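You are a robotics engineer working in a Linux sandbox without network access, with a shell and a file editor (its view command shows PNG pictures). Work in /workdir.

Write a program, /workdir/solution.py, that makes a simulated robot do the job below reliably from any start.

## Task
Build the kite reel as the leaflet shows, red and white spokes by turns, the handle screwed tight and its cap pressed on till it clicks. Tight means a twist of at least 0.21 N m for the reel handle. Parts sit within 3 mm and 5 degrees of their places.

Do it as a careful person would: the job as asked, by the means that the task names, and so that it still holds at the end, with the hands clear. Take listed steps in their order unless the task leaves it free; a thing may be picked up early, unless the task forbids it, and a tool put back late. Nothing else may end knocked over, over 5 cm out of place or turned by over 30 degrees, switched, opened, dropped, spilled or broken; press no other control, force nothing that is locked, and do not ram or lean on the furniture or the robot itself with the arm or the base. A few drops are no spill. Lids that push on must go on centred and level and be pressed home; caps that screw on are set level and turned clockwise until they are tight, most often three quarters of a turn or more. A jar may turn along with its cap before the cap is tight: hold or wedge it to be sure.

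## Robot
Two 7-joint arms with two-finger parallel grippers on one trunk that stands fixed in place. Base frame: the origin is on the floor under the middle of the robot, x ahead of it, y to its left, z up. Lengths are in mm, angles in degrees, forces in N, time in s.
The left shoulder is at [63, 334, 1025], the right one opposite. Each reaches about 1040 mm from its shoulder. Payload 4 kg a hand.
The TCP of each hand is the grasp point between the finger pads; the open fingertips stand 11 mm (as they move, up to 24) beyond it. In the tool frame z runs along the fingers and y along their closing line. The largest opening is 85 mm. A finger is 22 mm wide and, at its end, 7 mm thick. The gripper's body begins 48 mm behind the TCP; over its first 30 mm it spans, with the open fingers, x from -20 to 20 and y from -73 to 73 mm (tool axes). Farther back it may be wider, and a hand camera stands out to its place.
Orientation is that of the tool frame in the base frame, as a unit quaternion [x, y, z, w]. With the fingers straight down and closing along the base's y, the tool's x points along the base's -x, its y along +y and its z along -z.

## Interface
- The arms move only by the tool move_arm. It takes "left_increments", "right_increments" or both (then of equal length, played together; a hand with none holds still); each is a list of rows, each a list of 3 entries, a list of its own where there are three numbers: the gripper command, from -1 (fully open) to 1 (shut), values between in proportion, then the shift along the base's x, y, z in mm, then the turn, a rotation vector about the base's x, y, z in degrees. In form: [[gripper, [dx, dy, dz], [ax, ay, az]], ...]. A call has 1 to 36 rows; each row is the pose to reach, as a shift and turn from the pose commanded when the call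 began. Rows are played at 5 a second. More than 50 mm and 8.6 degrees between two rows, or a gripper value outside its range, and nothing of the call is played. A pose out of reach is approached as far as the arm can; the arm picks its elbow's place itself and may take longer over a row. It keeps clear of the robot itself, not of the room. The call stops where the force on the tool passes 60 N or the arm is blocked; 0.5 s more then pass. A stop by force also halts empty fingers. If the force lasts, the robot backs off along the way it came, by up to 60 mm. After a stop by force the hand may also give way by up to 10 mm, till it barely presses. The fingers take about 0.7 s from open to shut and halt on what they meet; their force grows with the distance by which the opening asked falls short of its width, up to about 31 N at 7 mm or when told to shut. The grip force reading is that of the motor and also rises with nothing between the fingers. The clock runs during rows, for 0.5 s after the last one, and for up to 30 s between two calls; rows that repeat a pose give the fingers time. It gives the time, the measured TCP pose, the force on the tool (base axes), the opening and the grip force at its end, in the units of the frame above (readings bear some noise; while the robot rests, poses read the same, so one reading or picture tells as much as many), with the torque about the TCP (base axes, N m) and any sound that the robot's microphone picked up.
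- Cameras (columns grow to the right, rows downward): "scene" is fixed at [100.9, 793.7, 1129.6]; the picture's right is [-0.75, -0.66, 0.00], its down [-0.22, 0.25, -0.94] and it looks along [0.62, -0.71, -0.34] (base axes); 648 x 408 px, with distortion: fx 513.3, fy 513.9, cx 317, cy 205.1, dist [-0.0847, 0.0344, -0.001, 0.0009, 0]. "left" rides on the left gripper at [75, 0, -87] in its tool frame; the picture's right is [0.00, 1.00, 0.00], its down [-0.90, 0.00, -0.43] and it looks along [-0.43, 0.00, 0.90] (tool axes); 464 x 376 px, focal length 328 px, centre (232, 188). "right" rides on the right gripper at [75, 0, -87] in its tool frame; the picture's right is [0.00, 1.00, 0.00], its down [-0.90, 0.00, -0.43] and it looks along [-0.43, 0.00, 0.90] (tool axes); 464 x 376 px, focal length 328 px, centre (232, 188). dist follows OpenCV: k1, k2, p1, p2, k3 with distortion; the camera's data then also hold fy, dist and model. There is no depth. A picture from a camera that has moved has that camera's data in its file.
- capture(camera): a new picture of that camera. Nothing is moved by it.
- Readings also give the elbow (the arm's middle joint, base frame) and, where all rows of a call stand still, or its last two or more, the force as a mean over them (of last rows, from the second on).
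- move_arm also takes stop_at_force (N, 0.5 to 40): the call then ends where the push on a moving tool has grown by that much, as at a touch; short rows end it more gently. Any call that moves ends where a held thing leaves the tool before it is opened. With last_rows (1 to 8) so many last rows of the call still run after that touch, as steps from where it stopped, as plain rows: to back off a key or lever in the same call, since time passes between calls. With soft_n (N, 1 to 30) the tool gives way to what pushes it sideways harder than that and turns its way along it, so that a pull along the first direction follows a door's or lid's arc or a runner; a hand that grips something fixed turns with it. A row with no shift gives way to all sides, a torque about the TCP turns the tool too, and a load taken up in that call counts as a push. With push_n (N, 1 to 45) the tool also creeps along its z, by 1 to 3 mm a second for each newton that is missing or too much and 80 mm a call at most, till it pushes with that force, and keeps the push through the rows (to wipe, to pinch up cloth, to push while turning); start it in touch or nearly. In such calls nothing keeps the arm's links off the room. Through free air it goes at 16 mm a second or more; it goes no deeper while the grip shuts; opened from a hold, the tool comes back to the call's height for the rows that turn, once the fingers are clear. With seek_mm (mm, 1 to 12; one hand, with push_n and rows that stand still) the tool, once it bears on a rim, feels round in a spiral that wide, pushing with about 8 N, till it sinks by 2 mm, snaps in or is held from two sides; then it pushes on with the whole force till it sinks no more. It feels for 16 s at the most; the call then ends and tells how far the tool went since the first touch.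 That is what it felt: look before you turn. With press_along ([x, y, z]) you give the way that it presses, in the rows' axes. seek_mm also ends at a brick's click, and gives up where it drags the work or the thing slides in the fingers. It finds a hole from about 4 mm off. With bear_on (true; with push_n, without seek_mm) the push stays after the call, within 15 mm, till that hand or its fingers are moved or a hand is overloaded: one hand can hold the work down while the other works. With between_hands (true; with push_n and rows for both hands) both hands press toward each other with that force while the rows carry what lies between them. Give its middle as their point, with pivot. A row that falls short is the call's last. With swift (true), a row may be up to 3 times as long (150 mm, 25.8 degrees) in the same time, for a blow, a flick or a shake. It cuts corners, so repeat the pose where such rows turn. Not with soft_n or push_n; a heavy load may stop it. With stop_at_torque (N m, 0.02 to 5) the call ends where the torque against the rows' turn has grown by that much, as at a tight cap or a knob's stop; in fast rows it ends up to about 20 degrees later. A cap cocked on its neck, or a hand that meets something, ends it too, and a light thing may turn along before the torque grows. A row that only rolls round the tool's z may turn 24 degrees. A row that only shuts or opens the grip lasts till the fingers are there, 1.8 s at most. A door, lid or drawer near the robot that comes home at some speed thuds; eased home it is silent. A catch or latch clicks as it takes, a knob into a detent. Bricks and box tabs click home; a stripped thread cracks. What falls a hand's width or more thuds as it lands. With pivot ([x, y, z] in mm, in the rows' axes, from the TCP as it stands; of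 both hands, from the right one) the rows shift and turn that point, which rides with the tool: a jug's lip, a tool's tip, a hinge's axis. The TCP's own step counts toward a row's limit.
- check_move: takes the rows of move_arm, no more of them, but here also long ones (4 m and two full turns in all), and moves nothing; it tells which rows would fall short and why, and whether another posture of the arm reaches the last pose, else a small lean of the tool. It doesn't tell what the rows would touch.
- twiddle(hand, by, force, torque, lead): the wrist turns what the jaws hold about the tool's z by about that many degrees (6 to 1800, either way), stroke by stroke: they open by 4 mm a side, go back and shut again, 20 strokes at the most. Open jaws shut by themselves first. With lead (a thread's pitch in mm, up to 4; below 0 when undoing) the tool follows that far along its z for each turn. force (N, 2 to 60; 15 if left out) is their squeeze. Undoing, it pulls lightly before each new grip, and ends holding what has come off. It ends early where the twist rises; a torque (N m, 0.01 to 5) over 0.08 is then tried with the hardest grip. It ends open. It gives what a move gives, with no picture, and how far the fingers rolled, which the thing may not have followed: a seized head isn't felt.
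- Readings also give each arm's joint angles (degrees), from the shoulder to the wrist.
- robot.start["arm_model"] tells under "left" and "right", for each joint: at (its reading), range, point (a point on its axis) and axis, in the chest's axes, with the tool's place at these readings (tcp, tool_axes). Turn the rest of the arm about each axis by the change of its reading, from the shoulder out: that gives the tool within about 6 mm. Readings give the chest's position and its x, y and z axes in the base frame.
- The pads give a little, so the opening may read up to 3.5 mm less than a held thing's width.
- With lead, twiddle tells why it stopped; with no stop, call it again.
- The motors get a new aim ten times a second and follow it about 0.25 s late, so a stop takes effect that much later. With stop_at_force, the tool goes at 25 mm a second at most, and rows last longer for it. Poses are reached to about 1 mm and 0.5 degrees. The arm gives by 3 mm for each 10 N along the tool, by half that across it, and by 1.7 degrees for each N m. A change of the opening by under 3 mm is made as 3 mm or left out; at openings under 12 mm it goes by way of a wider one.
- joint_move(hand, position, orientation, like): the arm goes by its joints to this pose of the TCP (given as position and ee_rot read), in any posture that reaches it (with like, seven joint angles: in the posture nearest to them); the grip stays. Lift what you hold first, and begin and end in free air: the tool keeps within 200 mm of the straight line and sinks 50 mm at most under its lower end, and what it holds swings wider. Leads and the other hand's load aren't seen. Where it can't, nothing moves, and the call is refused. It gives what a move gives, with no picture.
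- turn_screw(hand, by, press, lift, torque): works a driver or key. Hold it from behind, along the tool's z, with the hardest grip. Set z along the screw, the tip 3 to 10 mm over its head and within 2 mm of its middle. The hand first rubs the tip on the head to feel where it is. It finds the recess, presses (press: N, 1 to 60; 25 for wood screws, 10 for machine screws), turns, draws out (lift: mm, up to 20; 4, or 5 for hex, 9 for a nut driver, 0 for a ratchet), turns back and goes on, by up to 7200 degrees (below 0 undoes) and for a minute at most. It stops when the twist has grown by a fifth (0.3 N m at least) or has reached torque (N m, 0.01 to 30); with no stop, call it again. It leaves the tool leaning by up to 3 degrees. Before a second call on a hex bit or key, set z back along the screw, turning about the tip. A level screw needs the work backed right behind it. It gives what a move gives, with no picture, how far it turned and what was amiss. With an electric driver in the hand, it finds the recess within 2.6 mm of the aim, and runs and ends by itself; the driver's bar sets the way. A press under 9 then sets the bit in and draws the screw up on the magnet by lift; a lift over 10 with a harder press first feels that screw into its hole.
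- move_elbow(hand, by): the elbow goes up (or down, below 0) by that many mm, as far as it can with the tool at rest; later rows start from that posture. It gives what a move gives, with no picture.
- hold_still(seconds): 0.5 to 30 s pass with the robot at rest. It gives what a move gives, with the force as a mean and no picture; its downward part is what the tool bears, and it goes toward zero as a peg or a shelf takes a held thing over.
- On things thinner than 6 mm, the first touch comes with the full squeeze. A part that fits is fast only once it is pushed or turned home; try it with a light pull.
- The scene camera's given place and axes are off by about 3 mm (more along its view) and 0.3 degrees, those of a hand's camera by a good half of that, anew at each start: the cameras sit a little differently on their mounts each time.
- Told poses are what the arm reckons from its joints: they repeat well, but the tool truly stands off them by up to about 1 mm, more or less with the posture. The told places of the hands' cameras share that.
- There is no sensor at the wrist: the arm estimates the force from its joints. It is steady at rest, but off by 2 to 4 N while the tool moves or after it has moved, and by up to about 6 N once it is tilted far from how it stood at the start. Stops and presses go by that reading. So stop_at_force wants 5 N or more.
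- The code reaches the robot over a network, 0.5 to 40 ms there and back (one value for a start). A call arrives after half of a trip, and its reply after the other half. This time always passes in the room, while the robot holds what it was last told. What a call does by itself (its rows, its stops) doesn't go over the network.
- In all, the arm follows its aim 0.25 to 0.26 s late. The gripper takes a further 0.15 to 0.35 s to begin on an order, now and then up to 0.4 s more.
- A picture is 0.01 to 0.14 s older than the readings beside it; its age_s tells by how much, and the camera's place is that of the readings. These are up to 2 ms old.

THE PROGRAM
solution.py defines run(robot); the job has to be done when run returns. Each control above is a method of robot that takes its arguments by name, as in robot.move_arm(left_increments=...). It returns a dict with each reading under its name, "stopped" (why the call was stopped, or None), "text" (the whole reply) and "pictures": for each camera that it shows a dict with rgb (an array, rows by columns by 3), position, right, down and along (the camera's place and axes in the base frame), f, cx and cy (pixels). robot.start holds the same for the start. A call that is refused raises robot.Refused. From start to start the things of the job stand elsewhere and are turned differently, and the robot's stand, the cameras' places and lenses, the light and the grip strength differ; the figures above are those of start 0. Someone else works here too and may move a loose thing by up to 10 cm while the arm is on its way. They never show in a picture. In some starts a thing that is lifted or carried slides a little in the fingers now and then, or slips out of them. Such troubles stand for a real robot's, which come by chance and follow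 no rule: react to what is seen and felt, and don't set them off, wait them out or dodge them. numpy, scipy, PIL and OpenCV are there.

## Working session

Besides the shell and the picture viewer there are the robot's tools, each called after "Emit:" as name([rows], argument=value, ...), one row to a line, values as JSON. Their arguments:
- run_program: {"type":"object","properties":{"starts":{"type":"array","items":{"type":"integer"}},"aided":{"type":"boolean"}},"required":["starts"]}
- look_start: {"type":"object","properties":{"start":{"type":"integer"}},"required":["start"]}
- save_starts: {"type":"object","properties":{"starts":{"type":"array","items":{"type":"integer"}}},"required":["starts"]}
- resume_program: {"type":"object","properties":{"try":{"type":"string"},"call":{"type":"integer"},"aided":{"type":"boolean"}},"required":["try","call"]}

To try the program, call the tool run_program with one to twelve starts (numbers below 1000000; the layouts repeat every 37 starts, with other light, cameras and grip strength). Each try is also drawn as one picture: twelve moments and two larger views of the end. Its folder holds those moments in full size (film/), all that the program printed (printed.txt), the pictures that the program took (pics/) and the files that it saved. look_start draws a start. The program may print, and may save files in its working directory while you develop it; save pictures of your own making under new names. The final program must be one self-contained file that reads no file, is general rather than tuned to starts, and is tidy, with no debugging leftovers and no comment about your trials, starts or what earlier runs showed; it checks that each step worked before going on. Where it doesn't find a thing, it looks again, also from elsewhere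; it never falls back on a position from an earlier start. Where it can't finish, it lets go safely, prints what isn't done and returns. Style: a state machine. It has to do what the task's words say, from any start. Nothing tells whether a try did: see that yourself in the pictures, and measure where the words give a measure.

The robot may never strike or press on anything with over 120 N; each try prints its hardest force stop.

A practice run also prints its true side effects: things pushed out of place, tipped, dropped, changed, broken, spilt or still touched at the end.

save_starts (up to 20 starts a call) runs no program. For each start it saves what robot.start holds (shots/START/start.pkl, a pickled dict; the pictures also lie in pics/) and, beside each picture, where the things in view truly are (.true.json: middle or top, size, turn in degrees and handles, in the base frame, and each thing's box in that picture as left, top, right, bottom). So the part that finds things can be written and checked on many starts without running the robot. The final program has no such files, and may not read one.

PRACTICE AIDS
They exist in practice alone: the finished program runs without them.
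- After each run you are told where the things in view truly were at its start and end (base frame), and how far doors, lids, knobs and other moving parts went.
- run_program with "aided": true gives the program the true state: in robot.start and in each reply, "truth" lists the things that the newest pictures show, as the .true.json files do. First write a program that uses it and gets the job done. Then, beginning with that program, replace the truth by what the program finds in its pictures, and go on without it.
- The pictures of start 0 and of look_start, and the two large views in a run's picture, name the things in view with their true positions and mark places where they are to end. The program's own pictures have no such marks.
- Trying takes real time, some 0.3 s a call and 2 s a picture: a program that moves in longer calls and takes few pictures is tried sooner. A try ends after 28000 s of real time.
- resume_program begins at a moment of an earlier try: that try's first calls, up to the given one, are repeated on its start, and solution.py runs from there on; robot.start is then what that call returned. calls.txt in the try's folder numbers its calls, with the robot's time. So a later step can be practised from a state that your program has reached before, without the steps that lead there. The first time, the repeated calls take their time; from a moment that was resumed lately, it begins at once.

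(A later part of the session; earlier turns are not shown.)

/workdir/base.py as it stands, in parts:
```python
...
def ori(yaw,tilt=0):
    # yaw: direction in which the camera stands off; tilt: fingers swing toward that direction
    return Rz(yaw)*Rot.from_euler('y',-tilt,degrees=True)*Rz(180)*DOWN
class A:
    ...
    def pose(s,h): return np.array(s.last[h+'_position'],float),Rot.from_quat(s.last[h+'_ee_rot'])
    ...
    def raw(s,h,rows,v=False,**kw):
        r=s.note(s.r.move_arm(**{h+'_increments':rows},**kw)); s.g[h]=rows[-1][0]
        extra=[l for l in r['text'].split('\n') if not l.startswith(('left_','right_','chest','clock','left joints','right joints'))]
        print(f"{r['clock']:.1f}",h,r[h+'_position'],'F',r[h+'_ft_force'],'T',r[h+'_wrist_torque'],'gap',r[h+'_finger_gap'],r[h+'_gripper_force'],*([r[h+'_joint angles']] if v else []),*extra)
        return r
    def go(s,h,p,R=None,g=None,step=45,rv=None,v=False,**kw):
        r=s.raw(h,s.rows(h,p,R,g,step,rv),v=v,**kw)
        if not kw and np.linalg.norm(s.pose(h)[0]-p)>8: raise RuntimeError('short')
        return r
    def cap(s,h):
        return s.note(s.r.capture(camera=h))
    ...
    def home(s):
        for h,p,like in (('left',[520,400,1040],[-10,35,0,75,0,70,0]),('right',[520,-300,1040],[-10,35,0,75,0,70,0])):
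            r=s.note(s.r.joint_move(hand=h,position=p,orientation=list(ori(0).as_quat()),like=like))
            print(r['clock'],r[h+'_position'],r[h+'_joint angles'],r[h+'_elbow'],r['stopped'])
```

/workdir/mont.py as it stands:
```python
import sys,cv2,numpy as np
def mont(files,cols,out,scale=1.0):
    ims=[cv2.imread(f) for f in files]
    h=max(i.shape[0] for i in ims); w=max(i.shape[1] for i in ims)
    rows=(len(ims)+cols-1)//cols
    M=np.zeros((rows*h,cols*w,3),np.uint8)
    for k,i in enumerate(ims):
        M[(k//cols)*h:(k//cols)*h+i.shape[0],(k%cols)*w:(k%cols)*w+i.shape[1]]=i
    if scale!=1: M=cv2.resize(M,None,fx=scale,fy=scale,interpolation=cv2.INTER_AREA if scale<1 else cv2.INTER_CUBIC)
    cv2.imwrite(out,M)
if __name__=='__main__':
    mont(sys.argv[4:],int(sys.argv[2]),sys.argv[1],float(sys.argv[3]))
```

View /workdir/v/m1.png

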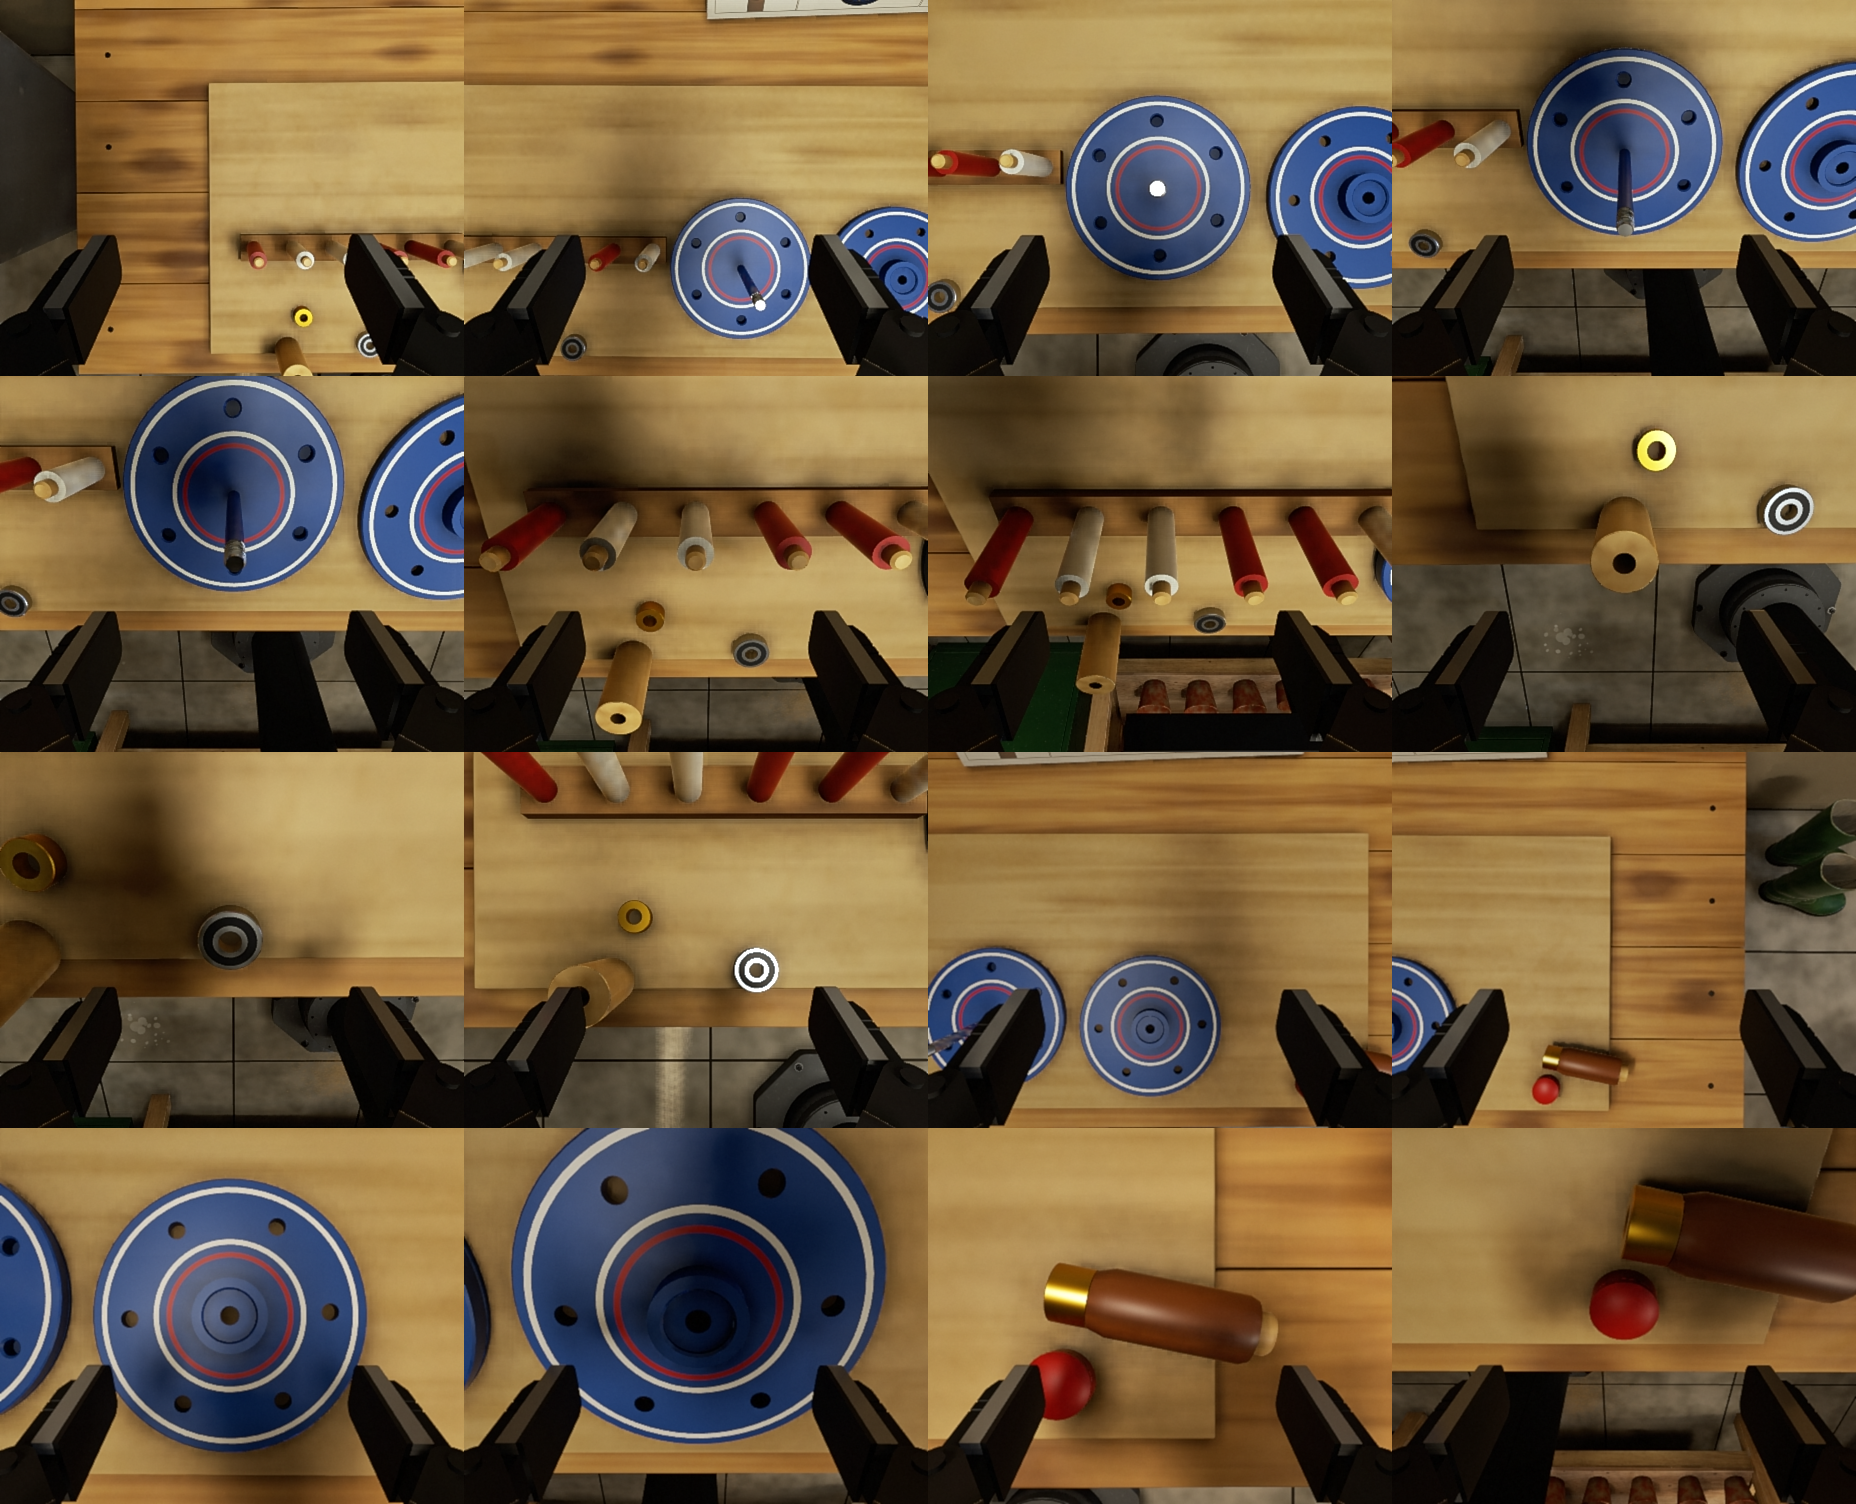

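```bash
cd /workdir; cat > geo.py <<'E'
import numpy as np, cv2, pickle, json
np.set_printoptions(precision=2,suppress=True,linewidth=200)
def load(f):
    p=json.load(open(f[:-4]+'.json')); p['rgb']=cv2.imread(f)[:,:,::-1].copy()
    for k in('position','right','down','along'): p[k]=np.array(p[k],float)
    return p
def ray(p,u,v):
    x=(u-p['cx'])/p['f']; y=(v-p['cy'])/p.get('fy',p['f'])
    d=np.array(p['along'])+x*np.array(p['right'])+y*np.array(p['down'])
    return np.array(p['position'],float),d/np.linalg.norm(d)
def onz(p,u,v,z):
    o,d=ray(p,u,v); return o+d*(z-o[2])/d[2]
def proj(p,X):
    d=np.asarray(X,float)-p['position']; z=d@p['along']
    return np.stack([p['cx']-.5+p['f']*(d@p['right'])/z,p['cy']-.5+p['f']*(d@p['down'])/z],-1)
def rect(p,c,half,res,e1=(0,-1,0),e2=(-1,0,0)):
    t=np.arange(-half,half+1e-6,res); a,b=np.meshgrid(t,t)
    X=np.array(c,float)+a[...,None]*np.array(e1)+b[...,None]*np.array(e2)
    uv=proj(p,X).astype(np.float32)
    return cv2.remap(p['rgb'],uv[...,0],uv[...,1],cv2.INTER_CUBIC)
def grid(im,half,res,step=10):
    im=im.copy(); n=im.shape[0]
    for k in range(-int(half//step),int(half//step)+1):
        q=int(round((k*step+half)/res))
        if 0<=q<n:
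            im[q,::3]=(0,255,0) if k else (255,0,255); im[::3,q]=(0,255,0) if k else (255,0,255)
    return im
def save(f,ims,cols=None):
    cols=cols or len(ims)
    h=max(i.shape[0] for i in ims); w=max(i.shape[1] for i in ims)
    M=np.zeros(((len(ims)+cols-1)//cols*h,cols*w,3),np.uint8)
    for k,i in enumerate(ims): M[(k//cols)*h:(k//cols)*h+i.shape[0],(k%cols)*w:(k%cols)*w+i.shape[1]]=i
    cv2.imwrite(f,M[:,:,::-1])
E
cat > t.py <<'E'
from geo import *
D='runs/006_start0/pics/'
g=lambda im:(255*(im/255.)**.6).astype(np.uint8)
R=lambda n,c,h=25,**k:grid(g(rect(load(D+n+'.png'),c,h,h/200,**k)),h,h/200,5 if h<30 else 10)
save('v/m1.png',[R('015_left',[633,148,756],90),R('038_right',[623,-40,756],90),R('040_right',[623,-40,770],28),R('015_left',[633,148,865],25,e2=(0,0,-1)),
R('021_left',[653,399,810],25,e2=(0,0,-1)),R('023_left',[524,453,809],25),R('027_left',[532,353,753],25),R('029_left',[568,435,756],25),
R('044_right',[581,-283,760],55),R('046_right',[548,-234,757],25),R('019_left',[653,399,829],25),R('019_left',[653,399,819],25)],4)
E
python3 t.py
```

```text
(no output)
```

View /workdir/v/m1.png

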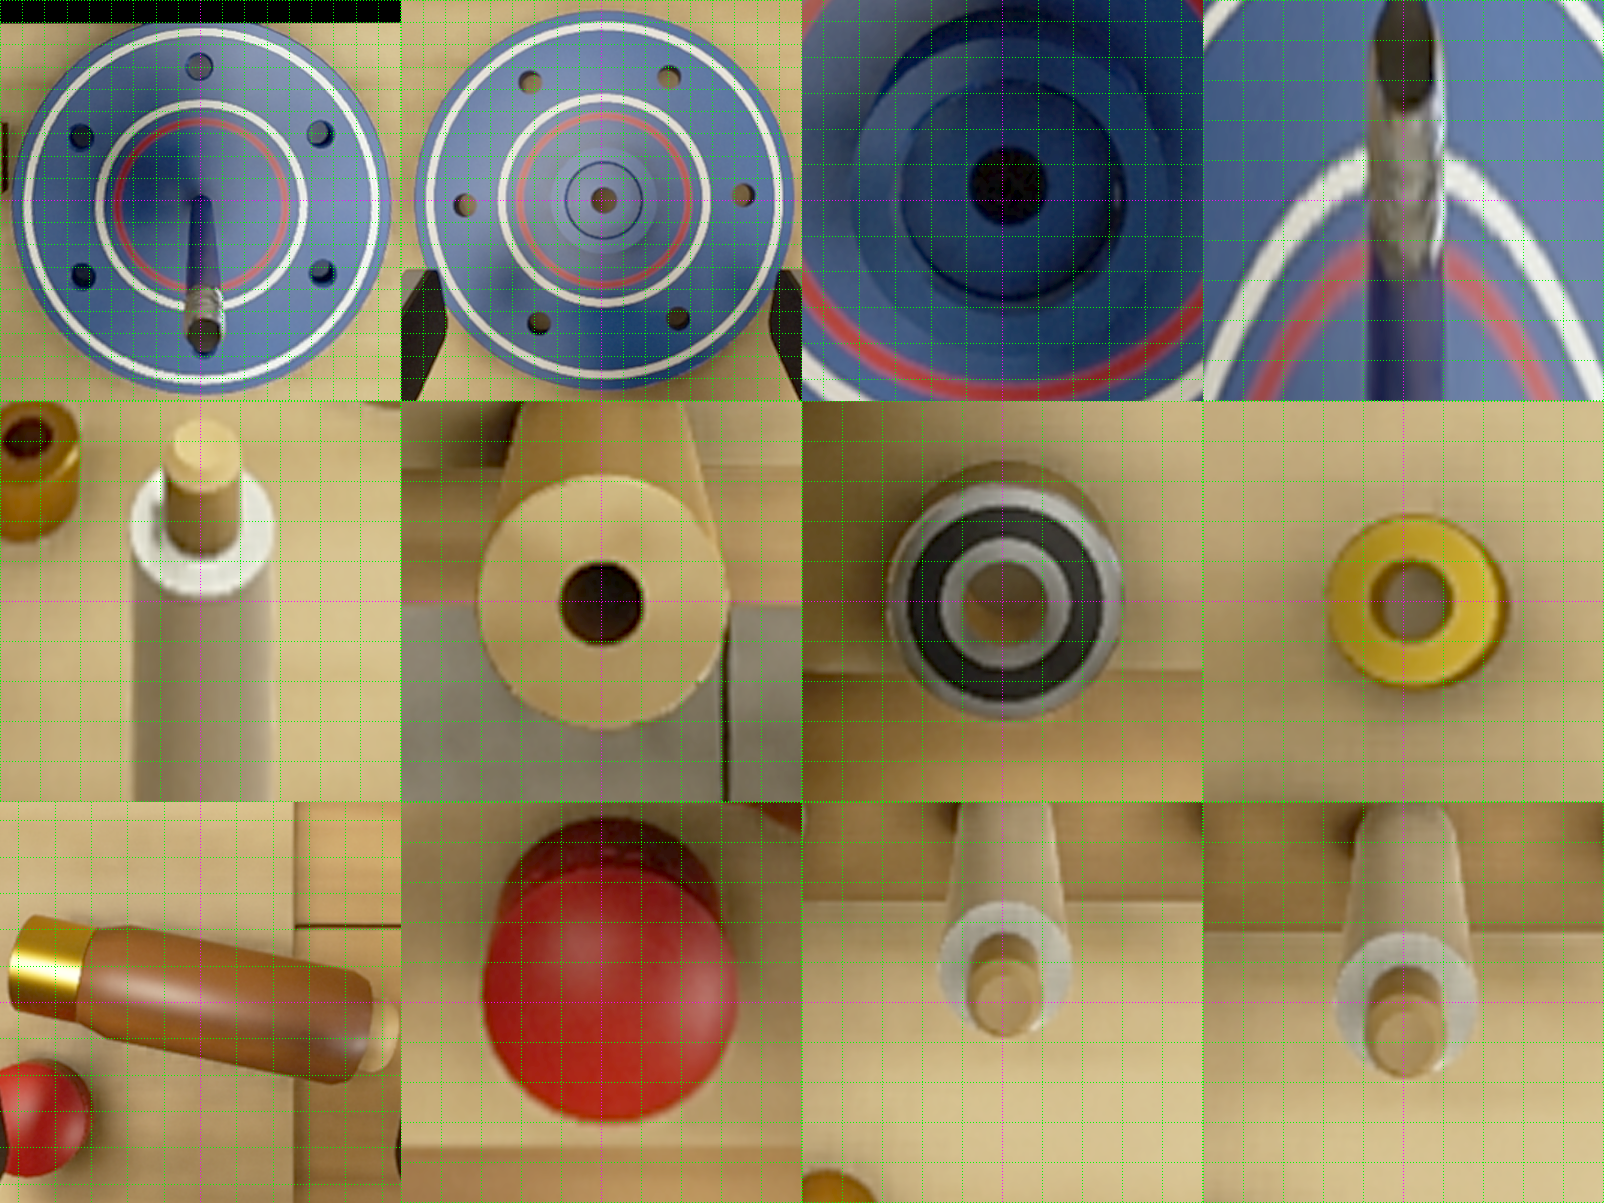

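```bash
cd /workdir; cat >> base.py <<'E'
    def fine(s,h,p,R=None,tol=.4,n=5):
        for i in range(n):
            s.go(h,p,R)
            if np.linalg.norm((s.pose(h)[0]-p)[:2])<tol: break
    def grip(s,h,gap):
        g=1 if gap<=0 else 1-2*gap/85.3
        return s.raw(h,[[g,[0,0,0],[0,0,0]]]*2)
    def rel(s,h,d,n=1,rv=(0,0,0),hold=0,**kw):
        rows=[[s.g[h],list(np.array(d,float)*(i+1)/n),list(np.array(rv,float)*(i+1)/n)] for i in range(n)]
        return s.raw(h,rows+[rows[-1]]*hold,**kw)
    def tr(s,*names):
        s.cap('scene')
        for t in s.T:
            if any(n in t['name'] for n in names): print('   T',t['name'],t['centre'],t['yaw'],t['tilt'],t['foot_top_z'])
E
cat > exp.py <<'E'
def run(robot):
    a=A(robot); h='left'; O=ori(0)
    a.home()
    c=np.array([633,148.])
    a.go(h,[524,453,860],O); a.grip(h,55)
    a.fine(h,[524,453,812],O); a.grip(h,0); a.cap(h)
    a.go(h,[524,453,965],O); a.cap(h)
    a.go(h,[*c,965],O); a.fine(h,[*c,955],O); a.cap(h)
    a.rel(h,[0,0,-20],10,stop_at_force=6); a.cap(h)
    a.rel(h,[0,0,0],2,push_n=10,seek_mm=4); a.cap(h)
    z=a.pose(h)[0][2]
    a.rel(h,[0,0,838-z],20,stop_at_force=10); a.cap(h)
    a.grip(h,45); a.tr('hub','axle')
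    a.go(h,[*c,930],O); a.cap(h)
    for k,(y,ang) in enumerate([(495,1),(303,121)]):
        a.go(h,[653,y,900],O); a.grip(h,36)
        a.fine(h,[653,y,822],O); a.grip(h,0); a.cap(h)
        a.go(h,[653,y,920],O); a.cap(h)
        t=c+62*np.array([np.cos(np.radians(ang)),np.sin(np.radians(ang))])
        R=ori(ang)
        a.go(h,[*t,930],R); a.fine(h,[*t,842],R); a.cap(h)
        a.rel(h,[0,0,-20],10,stop_at_force=6); a.cap(h)
        a.rel(h,[0,0,0],2,push_n=10,seek_mm=4); a.cap(h)
        a.grip(h,36); a.tr('spoke','axle')
        a.go(h,[*t,930],R); a.cap(h)
E
cat base.py exp.py > solution.py
cat > last.sh <<'E'
D=$(ls -d /workdir/runs/* | tail -1); echo $D; cat $D/printed.txt | cut -c1-${1:-330}
E
chmod +x last.sh
```

```text
(no output)
```

Emit:
run_program(starts=[0], aided=true)

```text
start 0: the program ran to its end; ended at 113 s after 73 calls; force stops 0; side effects: none; picture: runs/007_start0/film.png
truly, at the start (base frame, mm): reel disc with axle middle [633.0, 148.0, 813.0], turned 1.0 degrees; reel hub middle [524.0, 453.0, 776.0], turned 42.0 degrees; drilled reel disc middle [623.0, -40.0, 757.0], turned -88.0 degrees; ball bearing middle [532.0, 353.0, 748.0], turned 68.0 degrees; brass collar middle [568.0, 435.0, 750.0], turned -90.0 degrees; red spoke middle [653.0, 495.0, 787.0], turned -90.0 degrees; white spoke middle [653.0, 447.0, 787.0], turned -90.0 degrees; red spoke middle [653.0, 303.0, 787.0], turned -90.0 degrees; white spoke middle [653.0, 399.0, 787.0], turned -90.0 degrees; red spoke middle [653.0, 351.0, 787.0], turned -90.0 degrees; white spoke middle [653.0, 255.0, 787.0], turned -90.0 degrees; reel handle middle [581.0, -283.0, 760.0], turned 90.0 degrees; handle cap middle [548.0, -234.0, 752.0], turned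 -179.0 degrees; reel parts board middle [688.0, 120.0, 745.0], turned -90.0 degrees
truly, at the end (base frame, mm): reel disc with axle middle [632.0, 149.0, 813.0], turned 0.0 degrees; reel hub middle [633.0, 149.0, 791.0], turned 46.0 degrees; drilled reel disc middle [623.0, -40.0, 757.0], turned -88.0 degrees; ball bearing middle [532.0, 353.0, 748.0], turned 68.0 degrees; brass collar middle [568.0, 435.0, 750.0], turned -90.0 degrees; red spoke middle [694.0, 148.0, 791.0], turned -79.0 degrees; white spoke middle [653.0, 447.0, 787.0], turned -90.0 degrees; red spoke middle [602.0, 203.0, 791.0], turned 31.0 degrees; white spoke middle [653.0, 399.0, 787.0], turned -90.0 degrees; red spoke middle [653.0, 351.0, 787.0], turned -90.0 degrees; white spoke middle [653.0, 255.0, 787.0], turned -90.0 degrees; reel handle middle [577.0, -283.0, 760.0], turned 171.0 degrees; handle cap middle [548.0, -234.0, 752.0], turned -179.0 degrees; reel parts board middle [688.0, 120.0, 745.0], turned -90.0 degrees
.0, 829.0]
   T red spoke [653.0, 303.0, 787.0] -90.0 0 [744.0, 829.0]
   T white spoke [653.0, 399.0, 787.0] -90.0 0 [744.0, 829.0]
   T red spoke [653.0, 351.0, 787.0] -90.0 0 [744.0, 829.0]
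   T white spoke [653.0, 255.0, 787.0] -90.0 0 [744.0, 829.0]
89.3 left [692.6, 149.8, 924.1] F [0.8, -1.3, 1.3] T [0.2, 0.11, -0.03] gap 36.3 0.1
91.4 left [653.6, 302.4, 899.0] F [1.6, -0.6, 0.7] T [0.24, 0.1, 0.06] gap 36.3 0.0
93.1 left [653.0, 303.2, 899.2] F [0.2, -0.8, -0.1] T [0.25, 0.07, -0.03] gap 36.3 0.1
94.0 left [653.5, 302.7, 822.7] F [0.4, -0.4, 1.4] T [0.03, 0.08, -0.04] gap 36.3 0.0
94.7 left [652.8, 303.3, 821.1] F [1.0, 0.3, 0.0] T [0.01, 0.11, 0.02] gap 36.3 0.0
96.1 left [652.6, 303.3, 821.6] F [1.0, 0.3, 1.8] T [0.05, 0.11, 0.03] gap 18.1 30.6
97.2 left [652.4, 302.3, 920.5] F [0.7, -1.4, 1.0] T [0.1, 0.11, -0.12] gap 18.1 30.9
101.0 left [601.8, 202.0, 929.9] F [0.6, 0.5, -0.2] T [-0.03, 0.22, 0.21] gap 18.1 31.1
102.0 left [600.7, 200.7, 841.6] F [0.8, -0.5, -0.7] T [0.12, 0.13, 0.12] gap 18.1 31.2
102.7 left [601.7, 201.4, 842.4] F [1.4, 0.2, -0.2] T [0.02, 0.19, 0.03] gap 18.1 31.1
103.5 left [600.8, 200.3, 841.2] F [1.5, -1.0, 0.7] T [0.18, 0.27, 0.06] gap 18.1 30.9
104.2 left [601.0, 202.0, 842.6] F [0.8, -1.5, 0.4] T [0.1, 0.24, 0.08] gap 18.1 30.8
104.9 left [600.6, 201.1, 842.0] F [0.1, -1.3, 1.1] T [0.22, 0.09, -0.07] gap 18.1 31.0
107.0 left [600.5, 199.4, 833.7] F [0.7, -1.7, 1.2] T [-0.11, 0.14, 0.0] gap 18.1 31.0 stopped in row 8 (left hand): the force on the tool changed by as much as was asked; the commanded pose now lies on the row's line, as far along as the tool got
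110.3 left [600.6, 201.1, 826.4] F [0.1, -0.5, 1.1] T [0.35, 0.05, 0.02] gap 18.1 31.0 the left tool went since the first touch: [0.0, 1.2, -7.3] stopped in row 2 (left hand): it sank and bears again, or is held from two sides; the commanded pose is now the measured one
111.6 left [600.8, 201.0, 826.4] F [0.2, -0.7, 0.7] T [0.2, 0.19, 0.15] gap 35.7 0.1
   T reel disc with axle [632.0, 149.0, 813.0] 0.0 0 [744.0, 881.0]
   T red spoke [694.0, 148.0, 791.0] -79.0 0 [749.0, 834.0]
   T white spoke [653.0, 447.0, 787.0] -90.0 0 [744.0, 829.0]
   T red spoke [602.0, 203.0, 791.0] 31.0 0 [749.0, 834.0]
   T white spoke [653.0, 399.0, 787.0] -90.0 0 [744.0, 829.0]
   T red spoke [653.0, 351.0, 787.0] -90.0 0 [744.0, 829.0]
   T white spoke [653.0, 255.0, 787.0] -90.0 0 [744.0, 829.0]
112.9 left [601.7, 200.7, 930.1] F [1.9, -0.9, 0.5] T [0.14, 0.52, -0.09] gap 35.7 0.1
```

```bash
cd /workdir; ./last.sh | head -48; D=$(ls -d runs/* | tail -1);  python3 mont.py v/m1.png 5 .7 $(ls $D/pics/*left.png | tail -n +2)
```

```text
/workdir/runs/007_start0
7.9 [519.9, 400.3, 1039.9] [-13.9, 22.5, -7.6, 79.6, 2.9, 78.3, 6.4] [214.0, 373.9, 1414.0] None
16.2 [519.9, -300.2, 1039.5] [-4.1, 21.9, -11.4, 80.9, 4.2, 77.5, -7.5] [214.9, -347.0, 1416.0] None
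17.9 left [524.4, 453.0, 860.2] F [1.1, -0.6, 0.9] T [-0.09, -0.01, 0.01] gap 85.3 0.1
19.4 left [523.6, 452.3, 860.1] F [0.9, -0.5, 0.7] T [0.03, 0.21, 0.12] gap 55.2 0.1
20.4 left [524.4, 453.3, 812.0] F [1.1, -0.6, 0.4] T [0.28, 0.35, 0.21] gap 55.2 0.1
21.1 left [524.5, 453.4, 812.0] F [0.8, -0.6, 0.8] T [0.13, 0.05, 0.09] gap 55.2 0.0
21.8 left [523.8, 452.7, 812.0] F [0.7, 0.0, 0.5] T [0.05, 0.29, 0.17] gap 55.2 0.1
23.3 left [523.9, 452.8, 812.2] F [0.4, 0.1, 1.0] T [-0.01, 0.25, 0.16] gap 29.6 30.6
24.9 left [523.4, 453.0, 964.8] F [1.3, -1.3, -0.2] T [0.16, 0.28, -0.04] gap 29.6 30.7
27.0 left [633.6, 147.5, 964.1] F [0.3, 0.4, -0.1] T [-0.06, 0.19, 0.05] gap 29.6 30.9
27.7 left [632.4, 148.5, 956.3] F [-0.1, -0.9, -0.1] T [0.3, 0.05, -0.1] gap 29.6 30.3
28.5 left [633.3, 147.5, 955.0] F [0.8, -1.2, -0.2] T [0.15, 0.08, 0.02] gap 29.6 30.5
29.2 left [633.4, 148.0, 955.1] F [0.4, -0.7, 0.8] T [0.04, 0.04, -0.08] gap 29.6 31.0
31.7 left [632.9, 148.1, 934.6] F [1.3, 0.1, 0.4] T [-0.04, 0.42, 0.17] gap 29.6 30.5
44.3 left [633.4, 148.5, 854.4] F [0.8, -1.3, 1.3] T [0.31, 0.19, 0.14] gap 29.6 31.0
48.8 left [633.2, 148.4, 838.9] F [0.8, -1.6, 1.5] T [0.17, 0.27, 0.15] gap 29.6 30.1
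50.1 left [633.3, 148.4, 838.9] F [0.7, -1.7, 1.5] T [0.19, 0.24, 0.16] gap 44.7 0.1
   T reel disc with axle [634.0, 148.0, 813.0] 1.0 0 [744.0, 881.0]
   T reel hub [634.0, 149.0, 791.0] 48.0 0 [759.0, 824.0]
51.3 left [633.3, 147.3, 929.9] F [0.6, -1.2, -0.3] T [0.19, 0.11, -0.07] gap 44.7 0.0
53.4 left [653.6, 495.9, 899.6] F [1.0, -1.3, 1.2] T [0.22, 0.17, 0.06] gap 44.7 0.2
54.8 left [653.1, 495.4, 899.6] F [0.5, -1.3, 0.9] T [0.23, 0.24, 0.11] gap 35.7 0.1
55.8 left [653.0, 495.8, 821.5] F [0.3, -0.4, 0.4] T [0.21, -0.06, -0.06] gap 35.7 0.1
56.5 left [652.5, 494.5, 822.8] F [1.4, 0.1, 1.4] T [0.08, 0.4, -0.01] gap 35.7 0.2
57.3 left [653.5, 495.1, 821.5] F [0.8, -0.4, 1.0] T [0.18, 0.25, 0.02] gap 35.7 0.0
58.0 left [653.6, 495.0, 822.6] F [0.5, -0.6, 0.9] T [0.04, 0.02, 0.12] gap 35.7 0.1
58.7 left [652.0, 495.2, 821.3] F [1.2, -1.7, 0.9] T [0.37, 0.26, 0.16] gap 35.7 0.1
60.2 left [652.1, 495.3, 821.4] F [1.4, -1.6, 1.5] T [0.34, 0.27, 0.15] gap 18.1 30.5
61.5 left [653.0, 494.7, 920.6] F [0.1, -0.3, 0.8] T [-0.01, 0.1, 0.06] gap 18.1 30.9
63.6 left [695.4, 149.6, 928.4] F [1.1, -0.8, -0.2] T [0.12, 0.06, 0.0] gap 18.1 30.8
64.7 left [695.0, 148.1, 843.3] F [1.5, -1.2, 0.2] T [0.2, 0.22, 0.0] gap 18.1 30.9
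65.4 left [694.7, 149.7, 841.9] F [-0.5, -0.8, 0.2] T [0.2, -0.07, 0.0] gap 18.1 30.9
66.1 left [695.3, 149.0, 841.3] F [0.0, -0.8, -0.1] T [0.11, 0.03, 0.09] gap 18.1 30.6
68.9 left [695.5, 149.2, 826.1] F [2.0, -1.1, 1.8] T [0.22, 0.29, 0.16] gap 18.1 30.5 stopped in row 10 (left hand): the force on the tool changed by as much as was asked; the commanded pose now lies on the row's line, as far along as the tool got
86.1 left [694.0, 146.3, 824.4] F [3.0, -1.4, 7.7] T [0.21, 0.0, -0.2] gap 17.6 31.0 the left tool went since the first touch: [-1.2, -2.5, -1.9]
88.0 left [693.9, 146.5, 824.4] F [1.1, -0.7, 0.9] T [0.23, 0.11, -0.18] gap 36.3 0.1
   T reel disc with axle [633.0, 146.0, 813.0] 1.0 0 [744.0, 881.0]
   T red spoke [694.0, 146.0, 791.0] -77.0 0 [749.0, 834.0]
   T white spoke [653.0, 447.0, 787.0] -90.0 0 [744.0, 829.0]
   T red spoke [653.0, 303.0, 787.0] -90.0 0 [744.0, 829.0]
   T white spoke [653.0, 399.0, 787.0] -90.0 0 [744.0, 829.0]
   T red spoke [653.0, 351.0, 787.0] -90.0 0 [744.0, 829.0]
   T white spoke [653.0, 255.0, 787.0] -90.0 0 [744.0, 829.0]
89.3 left [692.6, 149.8, 924.1] F [0.8, -1.3, 1.3] T [0.2, 0.11, -0.03] gap 36.3 0.1
91.4 left [653.6, 302.4, 899.0] F [1.6, -0.6, 0.7] T [0.24, 0.1, 0.06] gap 36.3 0.0
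93.1 left [653.0, 303.2, 899.2] F [0.2, -0.8, -0.1] T [0.25, 0.07, -0.03] gap 36.3 0.1
94.0 left [653.5, 302.7, 822.7] F [0.4, -0.4, 1.4] T [0.03, 0.08, -0.04] gap 36.3 0.0
```

View /workdir/v/m1.png

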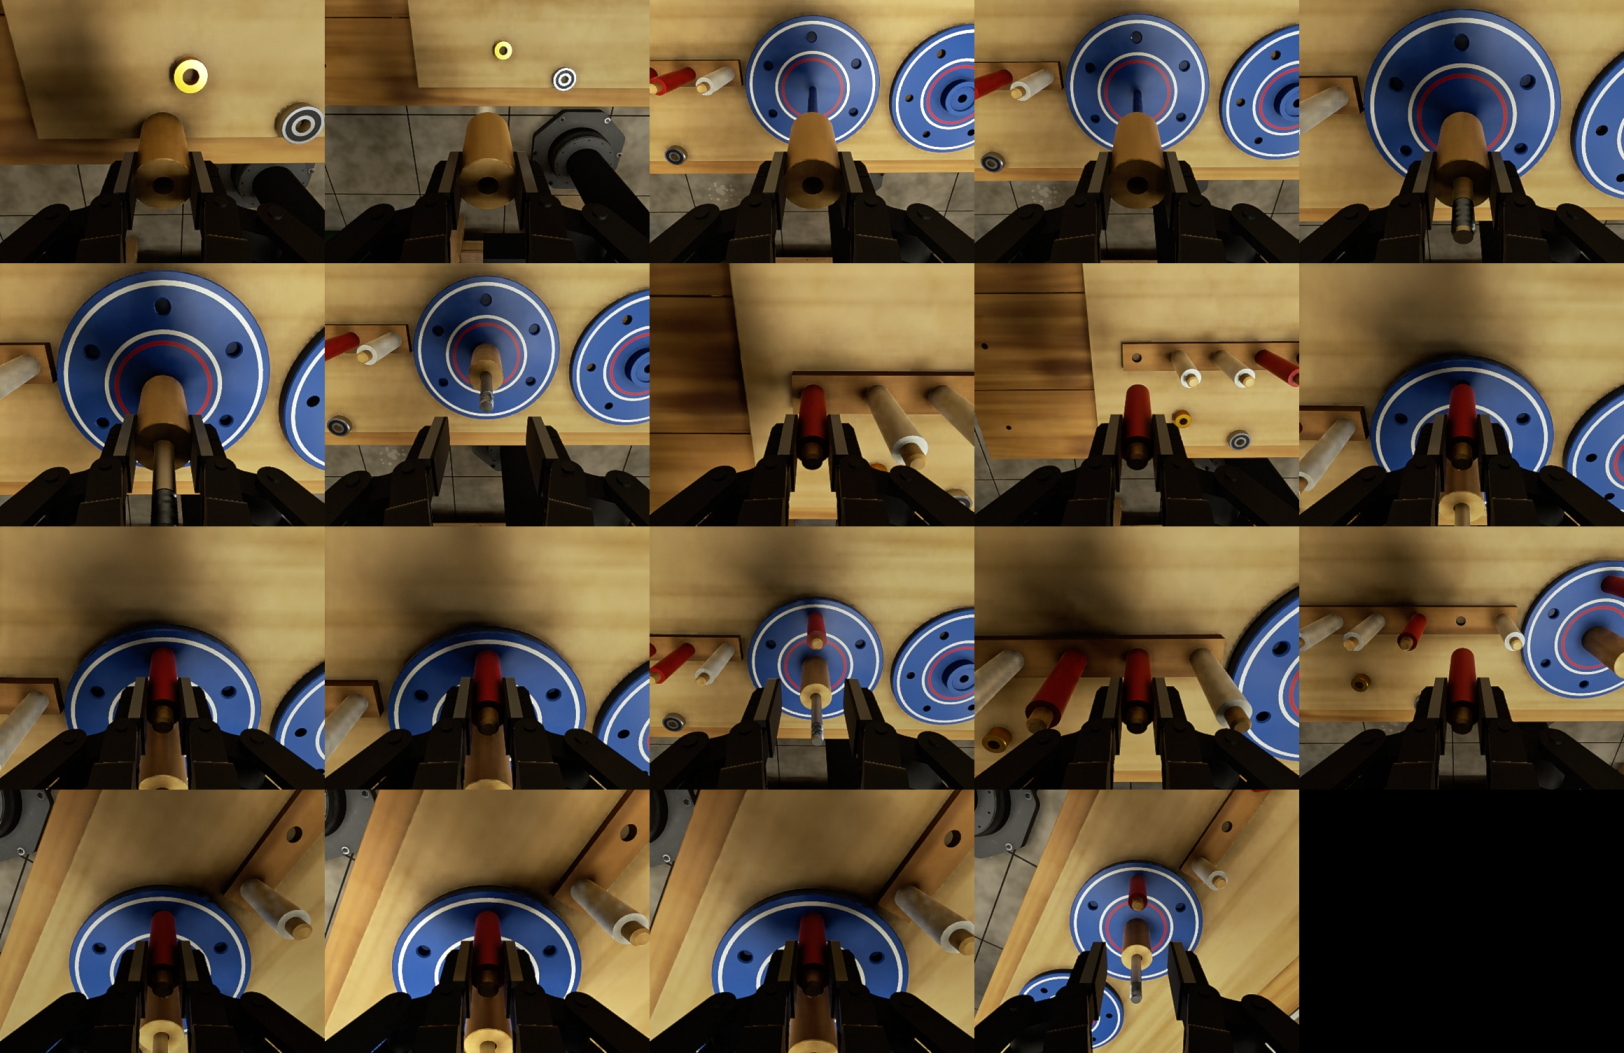

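```bash
cd /workdir; tail -3 runs/007_start0/calls.txt; cat >> base.py <<'E'
    def get(s,name,near=None):
        s.cap('scene')
        L=[t for t in s.T if name in t['name']]
        if near is not None: L.sort(key=lambda t:np.linalg.norm(np.array(t['centre'][:2])-near[:2]))
        return L[0]
def u(a): return np.array([np.cos(np.radians(a)),np.sin(np.radians(a))])
E
cat > exp.py <<'E'
def run(robot):
    a=A(robot); h='left'; O=ori(0); a.g[h]=1-2*36/85.3
    for k,(y,ang) in enumerate([(351,240),(447,60),(399,180),(255,300)]):
        a.go(h,[653,y,930],O)
        a.go(h,[653,y,822],O); a.grip(h,0)
        a.go(h,[653,y,930],O)
        b=a.get('axle'); c=np.array(b['centre'][:2]); ang+=b['yaw']
        t=c+62*u(ang)
        R=ori((ang+90)%180-90)
        a.go(h,[*t,980],R); a.go(h,[*t,842],R)
        a.rel(h,[0,0,-20],10,stop_at_force=6)
        if a.pose(h)[0][2]>829: a.rel(h,[0,0,0],2,push_n=10,seek_mm=4)
        a.grip(h,36)
        a.go(h,[*t,930],R)
    a.tr('spoke','axle'); a.cap(h)
    a.go(h,[550,400,1000],O)
    h='right'
    a.go(h,[623,-40,850],O); a.grip(h,65); a.cap(h)
    a.go(h,[623,-40,795],O); a.rel(h,[0,0,-25],12,stop_at_force=6); a.rel(h,[0,0,5]); a.grip(h,0); a.cap(h)
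    a.go(h,[623,-40,850],O); a.cap(h); a.tr('drilled')
    a.go(h,[600,-50,800],O); a.rel(h,[0,0,-25],12,stop_at_force=6); a.grip(h,65)
    a.go(h,[600,-50,900],O); a.go(h,[600,-300,900],O); a.tr('drilled','handle')
E
cat base.py exp.py > solution.py
```

```text
71 111.6 s capture
72 112.9 s move_arm
73 112.9 s capture
```

Emit:
resume_program(try="007_start0", call=73, aided=true)

```text
start 0: the program crashed; ended at 198 s after 43 calls; force stops 0; side effects: none; picture: runs/008_start0/film.png
truly, at the start (base frame, mm): reel disc with axle middle [633.0, 148.0, 813.0], turned 1.0 degrees; reel hub middle [524.0, 453.0, 776.0], turned 42.0 degrees; drilled reel disc middle [623.0, -40.0, 757.0], turned -88.0 degrees; ball bearing middle [532.0, 353.0, 748.0], turned 68.0 degrees; brass collar middle [568.0, 435.0, 750.0], turned -90.0 degrees; red spoke middle [653.0, 495.0, 787.0], turned -90.0 degrees; white spoke middle [653.0, 447.0, 787.0], turned -90.0 degrees; red spoke middle [653.0, 303.0, 787.0], turned -90.0 degrees; white spoke middle [653.0, 399.0, 787.0], turned -90.0 degrees; red spoke middle [653.0, 351.0, 787.0], turned -90.0 degrees; white spoke middle [653.0, 255.0, 787.0], turned -90.0 degrees; reel handle middle [581.0, -283.0, 760.0], turned 90.0 degrees; handle cap middle [548.0, -234.0, 752.0], turned -179.0 degrees; reel parts board middle [688.0, 120.0, 745.0], turned -90.0 degrees
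truly, at the end (base frame, mm): reel disc with axle middle [635.0, 151.0, 813.0], turned 0.0 degrees; reel hub middle [635.0, 151.0, 791.0], turned 47.0 degrees; drilled reel disc middle [623.0, -40.0, 757.0], turned -88.0 degrees; ball bearing middle [532.0, 353.0, 748.0], turned 68.0 degrees; brass collar middle [568.0, 435.0, 750.0], turned -90.0 degrees; red spoke middle [696.0, 150.0, 791.0], turned -78.0 degrees; white spoke middle [666.0, 205.0, 791.0], turned -17.0 degrees; red spoke middle [604.0, 204.0, 791.0], turned 31.0 degrees; white spoke middle [573.0, 151.0, 791.0], turned -90.0 degrees; red spoke middle [604.0, 97.0, 791.0], turned -30.0 degrees; white spoke middle [666.0, 97.0, 791.0], turned -137.0 degrees; reel handle middle [577.0, -283.0, 760.0], turned 171.0 degrees; handle cap middle [548.0, -234.0, 752.0], turned -179.0 degrees; reel parts board middle [688.0, 120.0, 745.0], turned -90.0 degrees; kite reel leaflet middle [1046.0, -17.0, 868.0], turned -88.0 degrees
56.8 left [570.6, 149.4, 979.9] F [0.4, -1.1, 0.1] T [0.12, 0.05, -0.11] gap 18.1 31.1
158.2 left [570.8, 148.5, 841.9] F [1.3, -0.6, 0.8] T [0.16, 0.24, 0.07] gap 18.1 30.6
159.9 left [570.6, 148.8, 835.2] F [1.8, 0.0, 0.0] T [0.17, 0.3, 0.15] gap 18.1 30.8 stopped in row 6 (left hand): the force on the tool changed by as much as was asked; the commanded pose now lies on the row's line, as far along as the tool got
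163.1 left [571.1, 148.6, 827.0] F [-0.2, -0.1, 0.8] T [-0.02, 0.21, 0.09] gap 18.1 30.9 the left tool went since the first touch: [0.2, -0.2, -8.2] stopped in row 2 (left hand): it sank and bears again, or is held from two sides; the commanded pose is now the measured one
164.4 left [571.1, 148.5, 827.0] F [0.0, -0.2, 0.8] T [-0.02, 0.19, 0.1] gap 35.7 0.2
165.5 left [569.9, 148.6, 930.0] F [0.3, -1.3, -0.5] T [0.32, 0.08, 0.07] gap 35.7 0.0
167.6 left [653.2, 255.0, 930.6] F [0.2, -0.8, 0.7] T [0.06, 0.12, 0.15] gap 35.7 0.1
168.8 left [652.3, 255.2, 821.8] F [1.7, 0.2, 0.2] T [-0.12, 0.35, 0.01] gap 35.7 0.0
170.4 left [652.8, 255.0, 822.1] F [0.6, 0.9, 0.6] T [-0.11, 0.2, 0.05] gap 18.1 31.0
172.2 left [653.5, 255.6, 929.0] F [-0.2, -0.1, 0.7] T [-0.11, -0.05, 0.0] gap 18.1 31.4
174.4 left [662.8, 95.4, 980.7] F [1.9, -0.3, 0.4] T [0.03, 0.33, 0.04] gap 18.1 30.8
175.7 left [662.5, 95.1, 841.4] F [1.0, -1.1, -0.2] T [0.16, 0.21, 0.07] gap 18.1 31.1
177.8 left [662.9, 95.1, 833.5] F [0.3, -0.5, 0.2] T [0.19, 0.22, 0.2] gap 18.1 31.4 stopped in row 8 (left hand): the force on the tool changed by as much as was asked; the commanded pose now lies on the row's line, as far along as the tool got
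195.3 left [664.7, 94.5, 825.0] F [2.0, 4.5, 8.8] T [0.33, 0.48, 0.01] gap 17.6 31.1 the left tool went since the first touch: [2.0, -0.2, -1.8]
197.1 left [664.7, 94.5, 825.1] F [0.8, 0.0, 1.2] T [0.08, 0.46, 0.02] gap 36.3 0.2
198.2 left [659.3, 91.6, 923.7] F [0.3, -0.5, -1.0] T [0.0, 0.06, 0.09] gap 36.3 0.1
Traceback (most recent call last):
  File "solution.py", line 80, in run
    a.go(h,[*t,930],R)
    ~~~~^^^^^^^^^^^^^^
  File "solution.py", line 34, in go
    if not kw and np.linalg.norm(s.pose(h)[0]-p)>8: raise RuntimeError('short')
                                                    ^^^^^^^^^^^^^^^^^^^^^^^^^^^
RuntimeError: short
```

```bash
cd /workdir; tail -2 runs/008_start0/calls.txt; cat > exp.py <<'E'
def run(robot):
    a=A(robot); h='left'; O=ori(0); a.g[h]=1-2*36/85.3
    a.go(h,[635,151,930],O); a.cap(h)
    a.go(h,[550,400,1000],O)
    h='right'
    a.go(h,[623,-40,850],O); a.grip(h,65); a.cap(h)
    a.go(h,[623,-40,795],O); a.rel(h,[0,0,-25],12,stop_at_force=6); a.rel(h,[0,0,5]); a.grip(h,0); a.cap(h)
    a.rel(h,[0,0,60],2); a.cap(h); a.tr('drilled')
    a.go(h,[600,-50,800],O); a.rel(h,[0,0,-25],12,stop_at_force=6); a.grip(h,65)
    a.rel(h,[0,0,100],3); a.go(h,[550,-350,950],O); a.tr('drilled','handle')
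    h='left'
    d=a.get('drilled'); p=np.array(d['centre'][:2]); 
    a.go(h,[*p,960],O); a.grip(h,65); a.go(h,[*p,830],O); a.cap(h)
    a.go(h,[*p,783],O,v=True); a.grip(h,0); a.cap(h)
    a.go(h,[*p,925],O,v=True); a.cap(h); a.tr('drilled')
    b=a.get('axle'); c=np.array(b['centre'][:2])
    dy=(b['yaw']-d['yaw']+30)%60-30
    R=ori(dy)
    a.go(h,[*c,930],R); a.cap(h); a.tr('drilled')
    a.rel(h,[0,0,-45],20,stop_at_force=8); a.cap(h); a.tr('drilled','axle')
    a.rel(h,[0,0,-35],20,stop_at_force=12); a.cap(h); a.tr('drilled','axle')
E
cat base.py exp.py > solution.py
```

```text
115 197.1 s move_arm
116 198.2 s move_arm
```

Emit:
resume_program(try="008_start0", call=116, aided=true)

```text
start 0: the program ran to its end; ended at 244 s after 41 calls; force stops 0; side effects: reel cheek is still touched; picture: runs/009_start0/film.png
truly, at the start (base frame, mm): reel disc with axle middle [633.0, 148.0, 813.0], turned 1.0 degrees; reel hub middle [524.0, 453.0, 776.0], turned 42.0 degrees; drilled reel disc middle [623.0, -40.0, 757.0], turned -88.0 degrees; ball bearing middle [532.0, 353.0, 748.0], turned 68.0 degrees; brass collar middle [568.0, 435.0, 750.0], turned -90.0 degrees; red spoke middle [653.0, 495.0, 787.0], turned -90.0 degrees; white spoke middle [653.0, 447.0, 787.0], turned -90.0 degrees; red spoke middle [653.0, 303.0, 787.0], turned -90.0 degrees; white spoke middle [653.0, 399.0, 787.0], turned -90.0 degrees; red spoke middle [653.0, 351.0, 787.0], turned -90.0 degrees; white spoke middle [653.0, 255.0, 787.0], turned -90.0 degrees; reel handle middle [581.0, -283.0, 760.0], turned 90.0 degrees; handle cap middle [548.0, -234.0, 752.0], turned -179.0 degrees; reel parts board middle [688.0, 120.0, 745.0], turned -90.0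 degrees
truly, at the end (base frame, mm): reel disc with axle middle [632.0, 146.0, 813.0], turned -2.0 degrees; reel hub middle [633.0, 147.0, 791.0], turned 45.0 degrees; drilled reel disc middle [633.0, 146.0, 837.0], turned -62.0 degrees; ball bearing middle [532.0, 353.0, 748.0], turned 68.0 degrees; brass collar middle [568.0, 435.0, 750.0], turned -90.0 degrees; red spoke middle [694.0, 144.0, 792.0], turned -80.0 degrees; white spoke middle [665.0, 199.0, 792.0], turned -31.0 degrees; red spoke middle [603.0, 201.0, 792.0], turned 30.0 degrees; white spoke middle [570.0, 148.0, 792.0], turned -92.0 degrees; red spoke middle [600.0, 93.0, 791.0], turned -32.0 degrees; white spoke middle [661.0, 92.0, 792.0], turned -137.0 degrees; reel handle middle [577.0, -283.0, 760.0], turned 171.0 degrees; handle cap middle [548.0, -234.0, 752.0], turned -179.0 degrees; reel parts board middle [688.0, 120.0, 745.0], turned -90.0 degrees; kite reel leaflet middle [1046.0, -17.0, 868.0], turned -88.0 degrees
1 0.1
211.9 right [623.8, -39.4, 777.8] F [-0.6, -0.2, 3.8] T [0.27, -0.16, 0.16] gap 42.4 30.3
212.9 right [623.2, -40.1, 835.7] F [-0.1, 1.2, -0.7] T [-0.21, 0.0, 0.01] gap 42.4 30.4
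   T drilled reel disc [622.0, -40.0, 814.0] -89.0 0 [801.0, 828.0]
213.8 right [599.4, -50.6, 799.1] F [-1.5, 0.5, -1.9] T [-0.05, -0.01, 0.11] gap 42.4 30.1
217.1 right [600.5, -50.4, 777.9] F [-0.7, 1.3, 0.9] T [-0.26, 0.07, 0.0] gap 42.4 30.1 stopped in row 12 (right hand): the force on the tool changed by as much as was asked; the commanded pose now lies on the row's line, as far along as the tool got
218.6 right [600.4, -50.5, 777.9] F [-0.6, 0.9, 1.0] T [-0.13, 0.03, 0.01] gap 64.9 0.1
219.7 right [599.8, -50.1, 878.2] F [-0.3, -0.6, -0.1] T [0.05, -0.04, 0.03] gap 64.9 0.1
222.4 right [550.5, -349.5, 949.0] F [-0.6, 0.1, -0.2] T [-0.17, -0.08, -0.02] gap 64.9 0.1
   T drilled reel disc [600.0, -50.0, 757.0] -89.0 0 [744.0, 770.0]
   T reel handle [577.0, -283.0, 760.0] 171.0 91 [740.0, 780.0]
   T handle cap [548.0, -234.0, 752.0] -179.0 0 [744.0, 761.0]
225.9 left [601.1, -49.2, 960.9] F [1.1, -0.3, 0.3] T [0.12, 0.21, 0.1] gap 36.3 0.0
228.0 left [600.1, -50.1, 960.9] F [0.8, 0.3, 0.5] T [-0.09, 0.08, 0.21] gap 65.1 0.1
229.1 left [600.7, -50.0, 829.9] F [1.0, 0.0, 0.6] T [-0.02, 0.2, 0.1] gap 65.1 0.0
230.1 left [599.1, -49.8, 783.0] F [1.5, -0.7, -0.4] T [0.16, 0.2, 0.04] gap 65.1 0.1 [33.4, 62.4, -4.2, 51.8, 3.9, 65.9, -36.7]
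232.1 left [599.1, -50.0, 783.0] F [1.1, -0.6, -0.6] T [0.03, 0.27, 0.02] gap 42.4 30.8
233.6 left [599.9, -50.0, 924.2] F [1.1, 0.0, -1.3] T [-0.03, 0.12, -0.02] gap 42.4 31.0 [33.8, 56.1, -3.9, 38.9, 3.2, 85.4, -36.6]
   T drilled reel disc [600.0, -50.0, 898.0] -88.0 0 [885.0, 912.0]
235.2 left [631.8, 145.8, 930.8] F [0.8, -0.8, -1.2] T [0.21, 0.26, 0.16] gap 42.4 31.3
   T drilled reel disc [633.0, 146.0, 905.0] -62.0 0 [891.0, 919.0]
239.7 left [632.3, 146.0, 885.3] F [-0.1, -1.4, -0.1] T [0.22, 0.01, 0.13] gap 42.4 30.9
   T reel disc with axle [632.0, 146.0, 813.0] -2.0 0 [744.0, 881.0]
   T drilled reel disc [633.0, 146.0, 859.0] -62.0 0 [846.0, 873.0]
244.1 left [632.1, 145.8, 862.9] F [1.4, -0.4, 1.2] T [0.11, 0.36, 0.15] gap 42.4 30.4 stopped in row 19 (left hand): the force on the tool changed by as much as was asked; the commanded pose now lies on the row's line, as far along as the tool got
   T reel disc with axle [632.0, 146.0, 813.0] -2.0 0 [744.0, 881.0]
   T drilled reel disc [633.0, 146.0, 837.0] -62.0 0 [824.0, 850.0]
```

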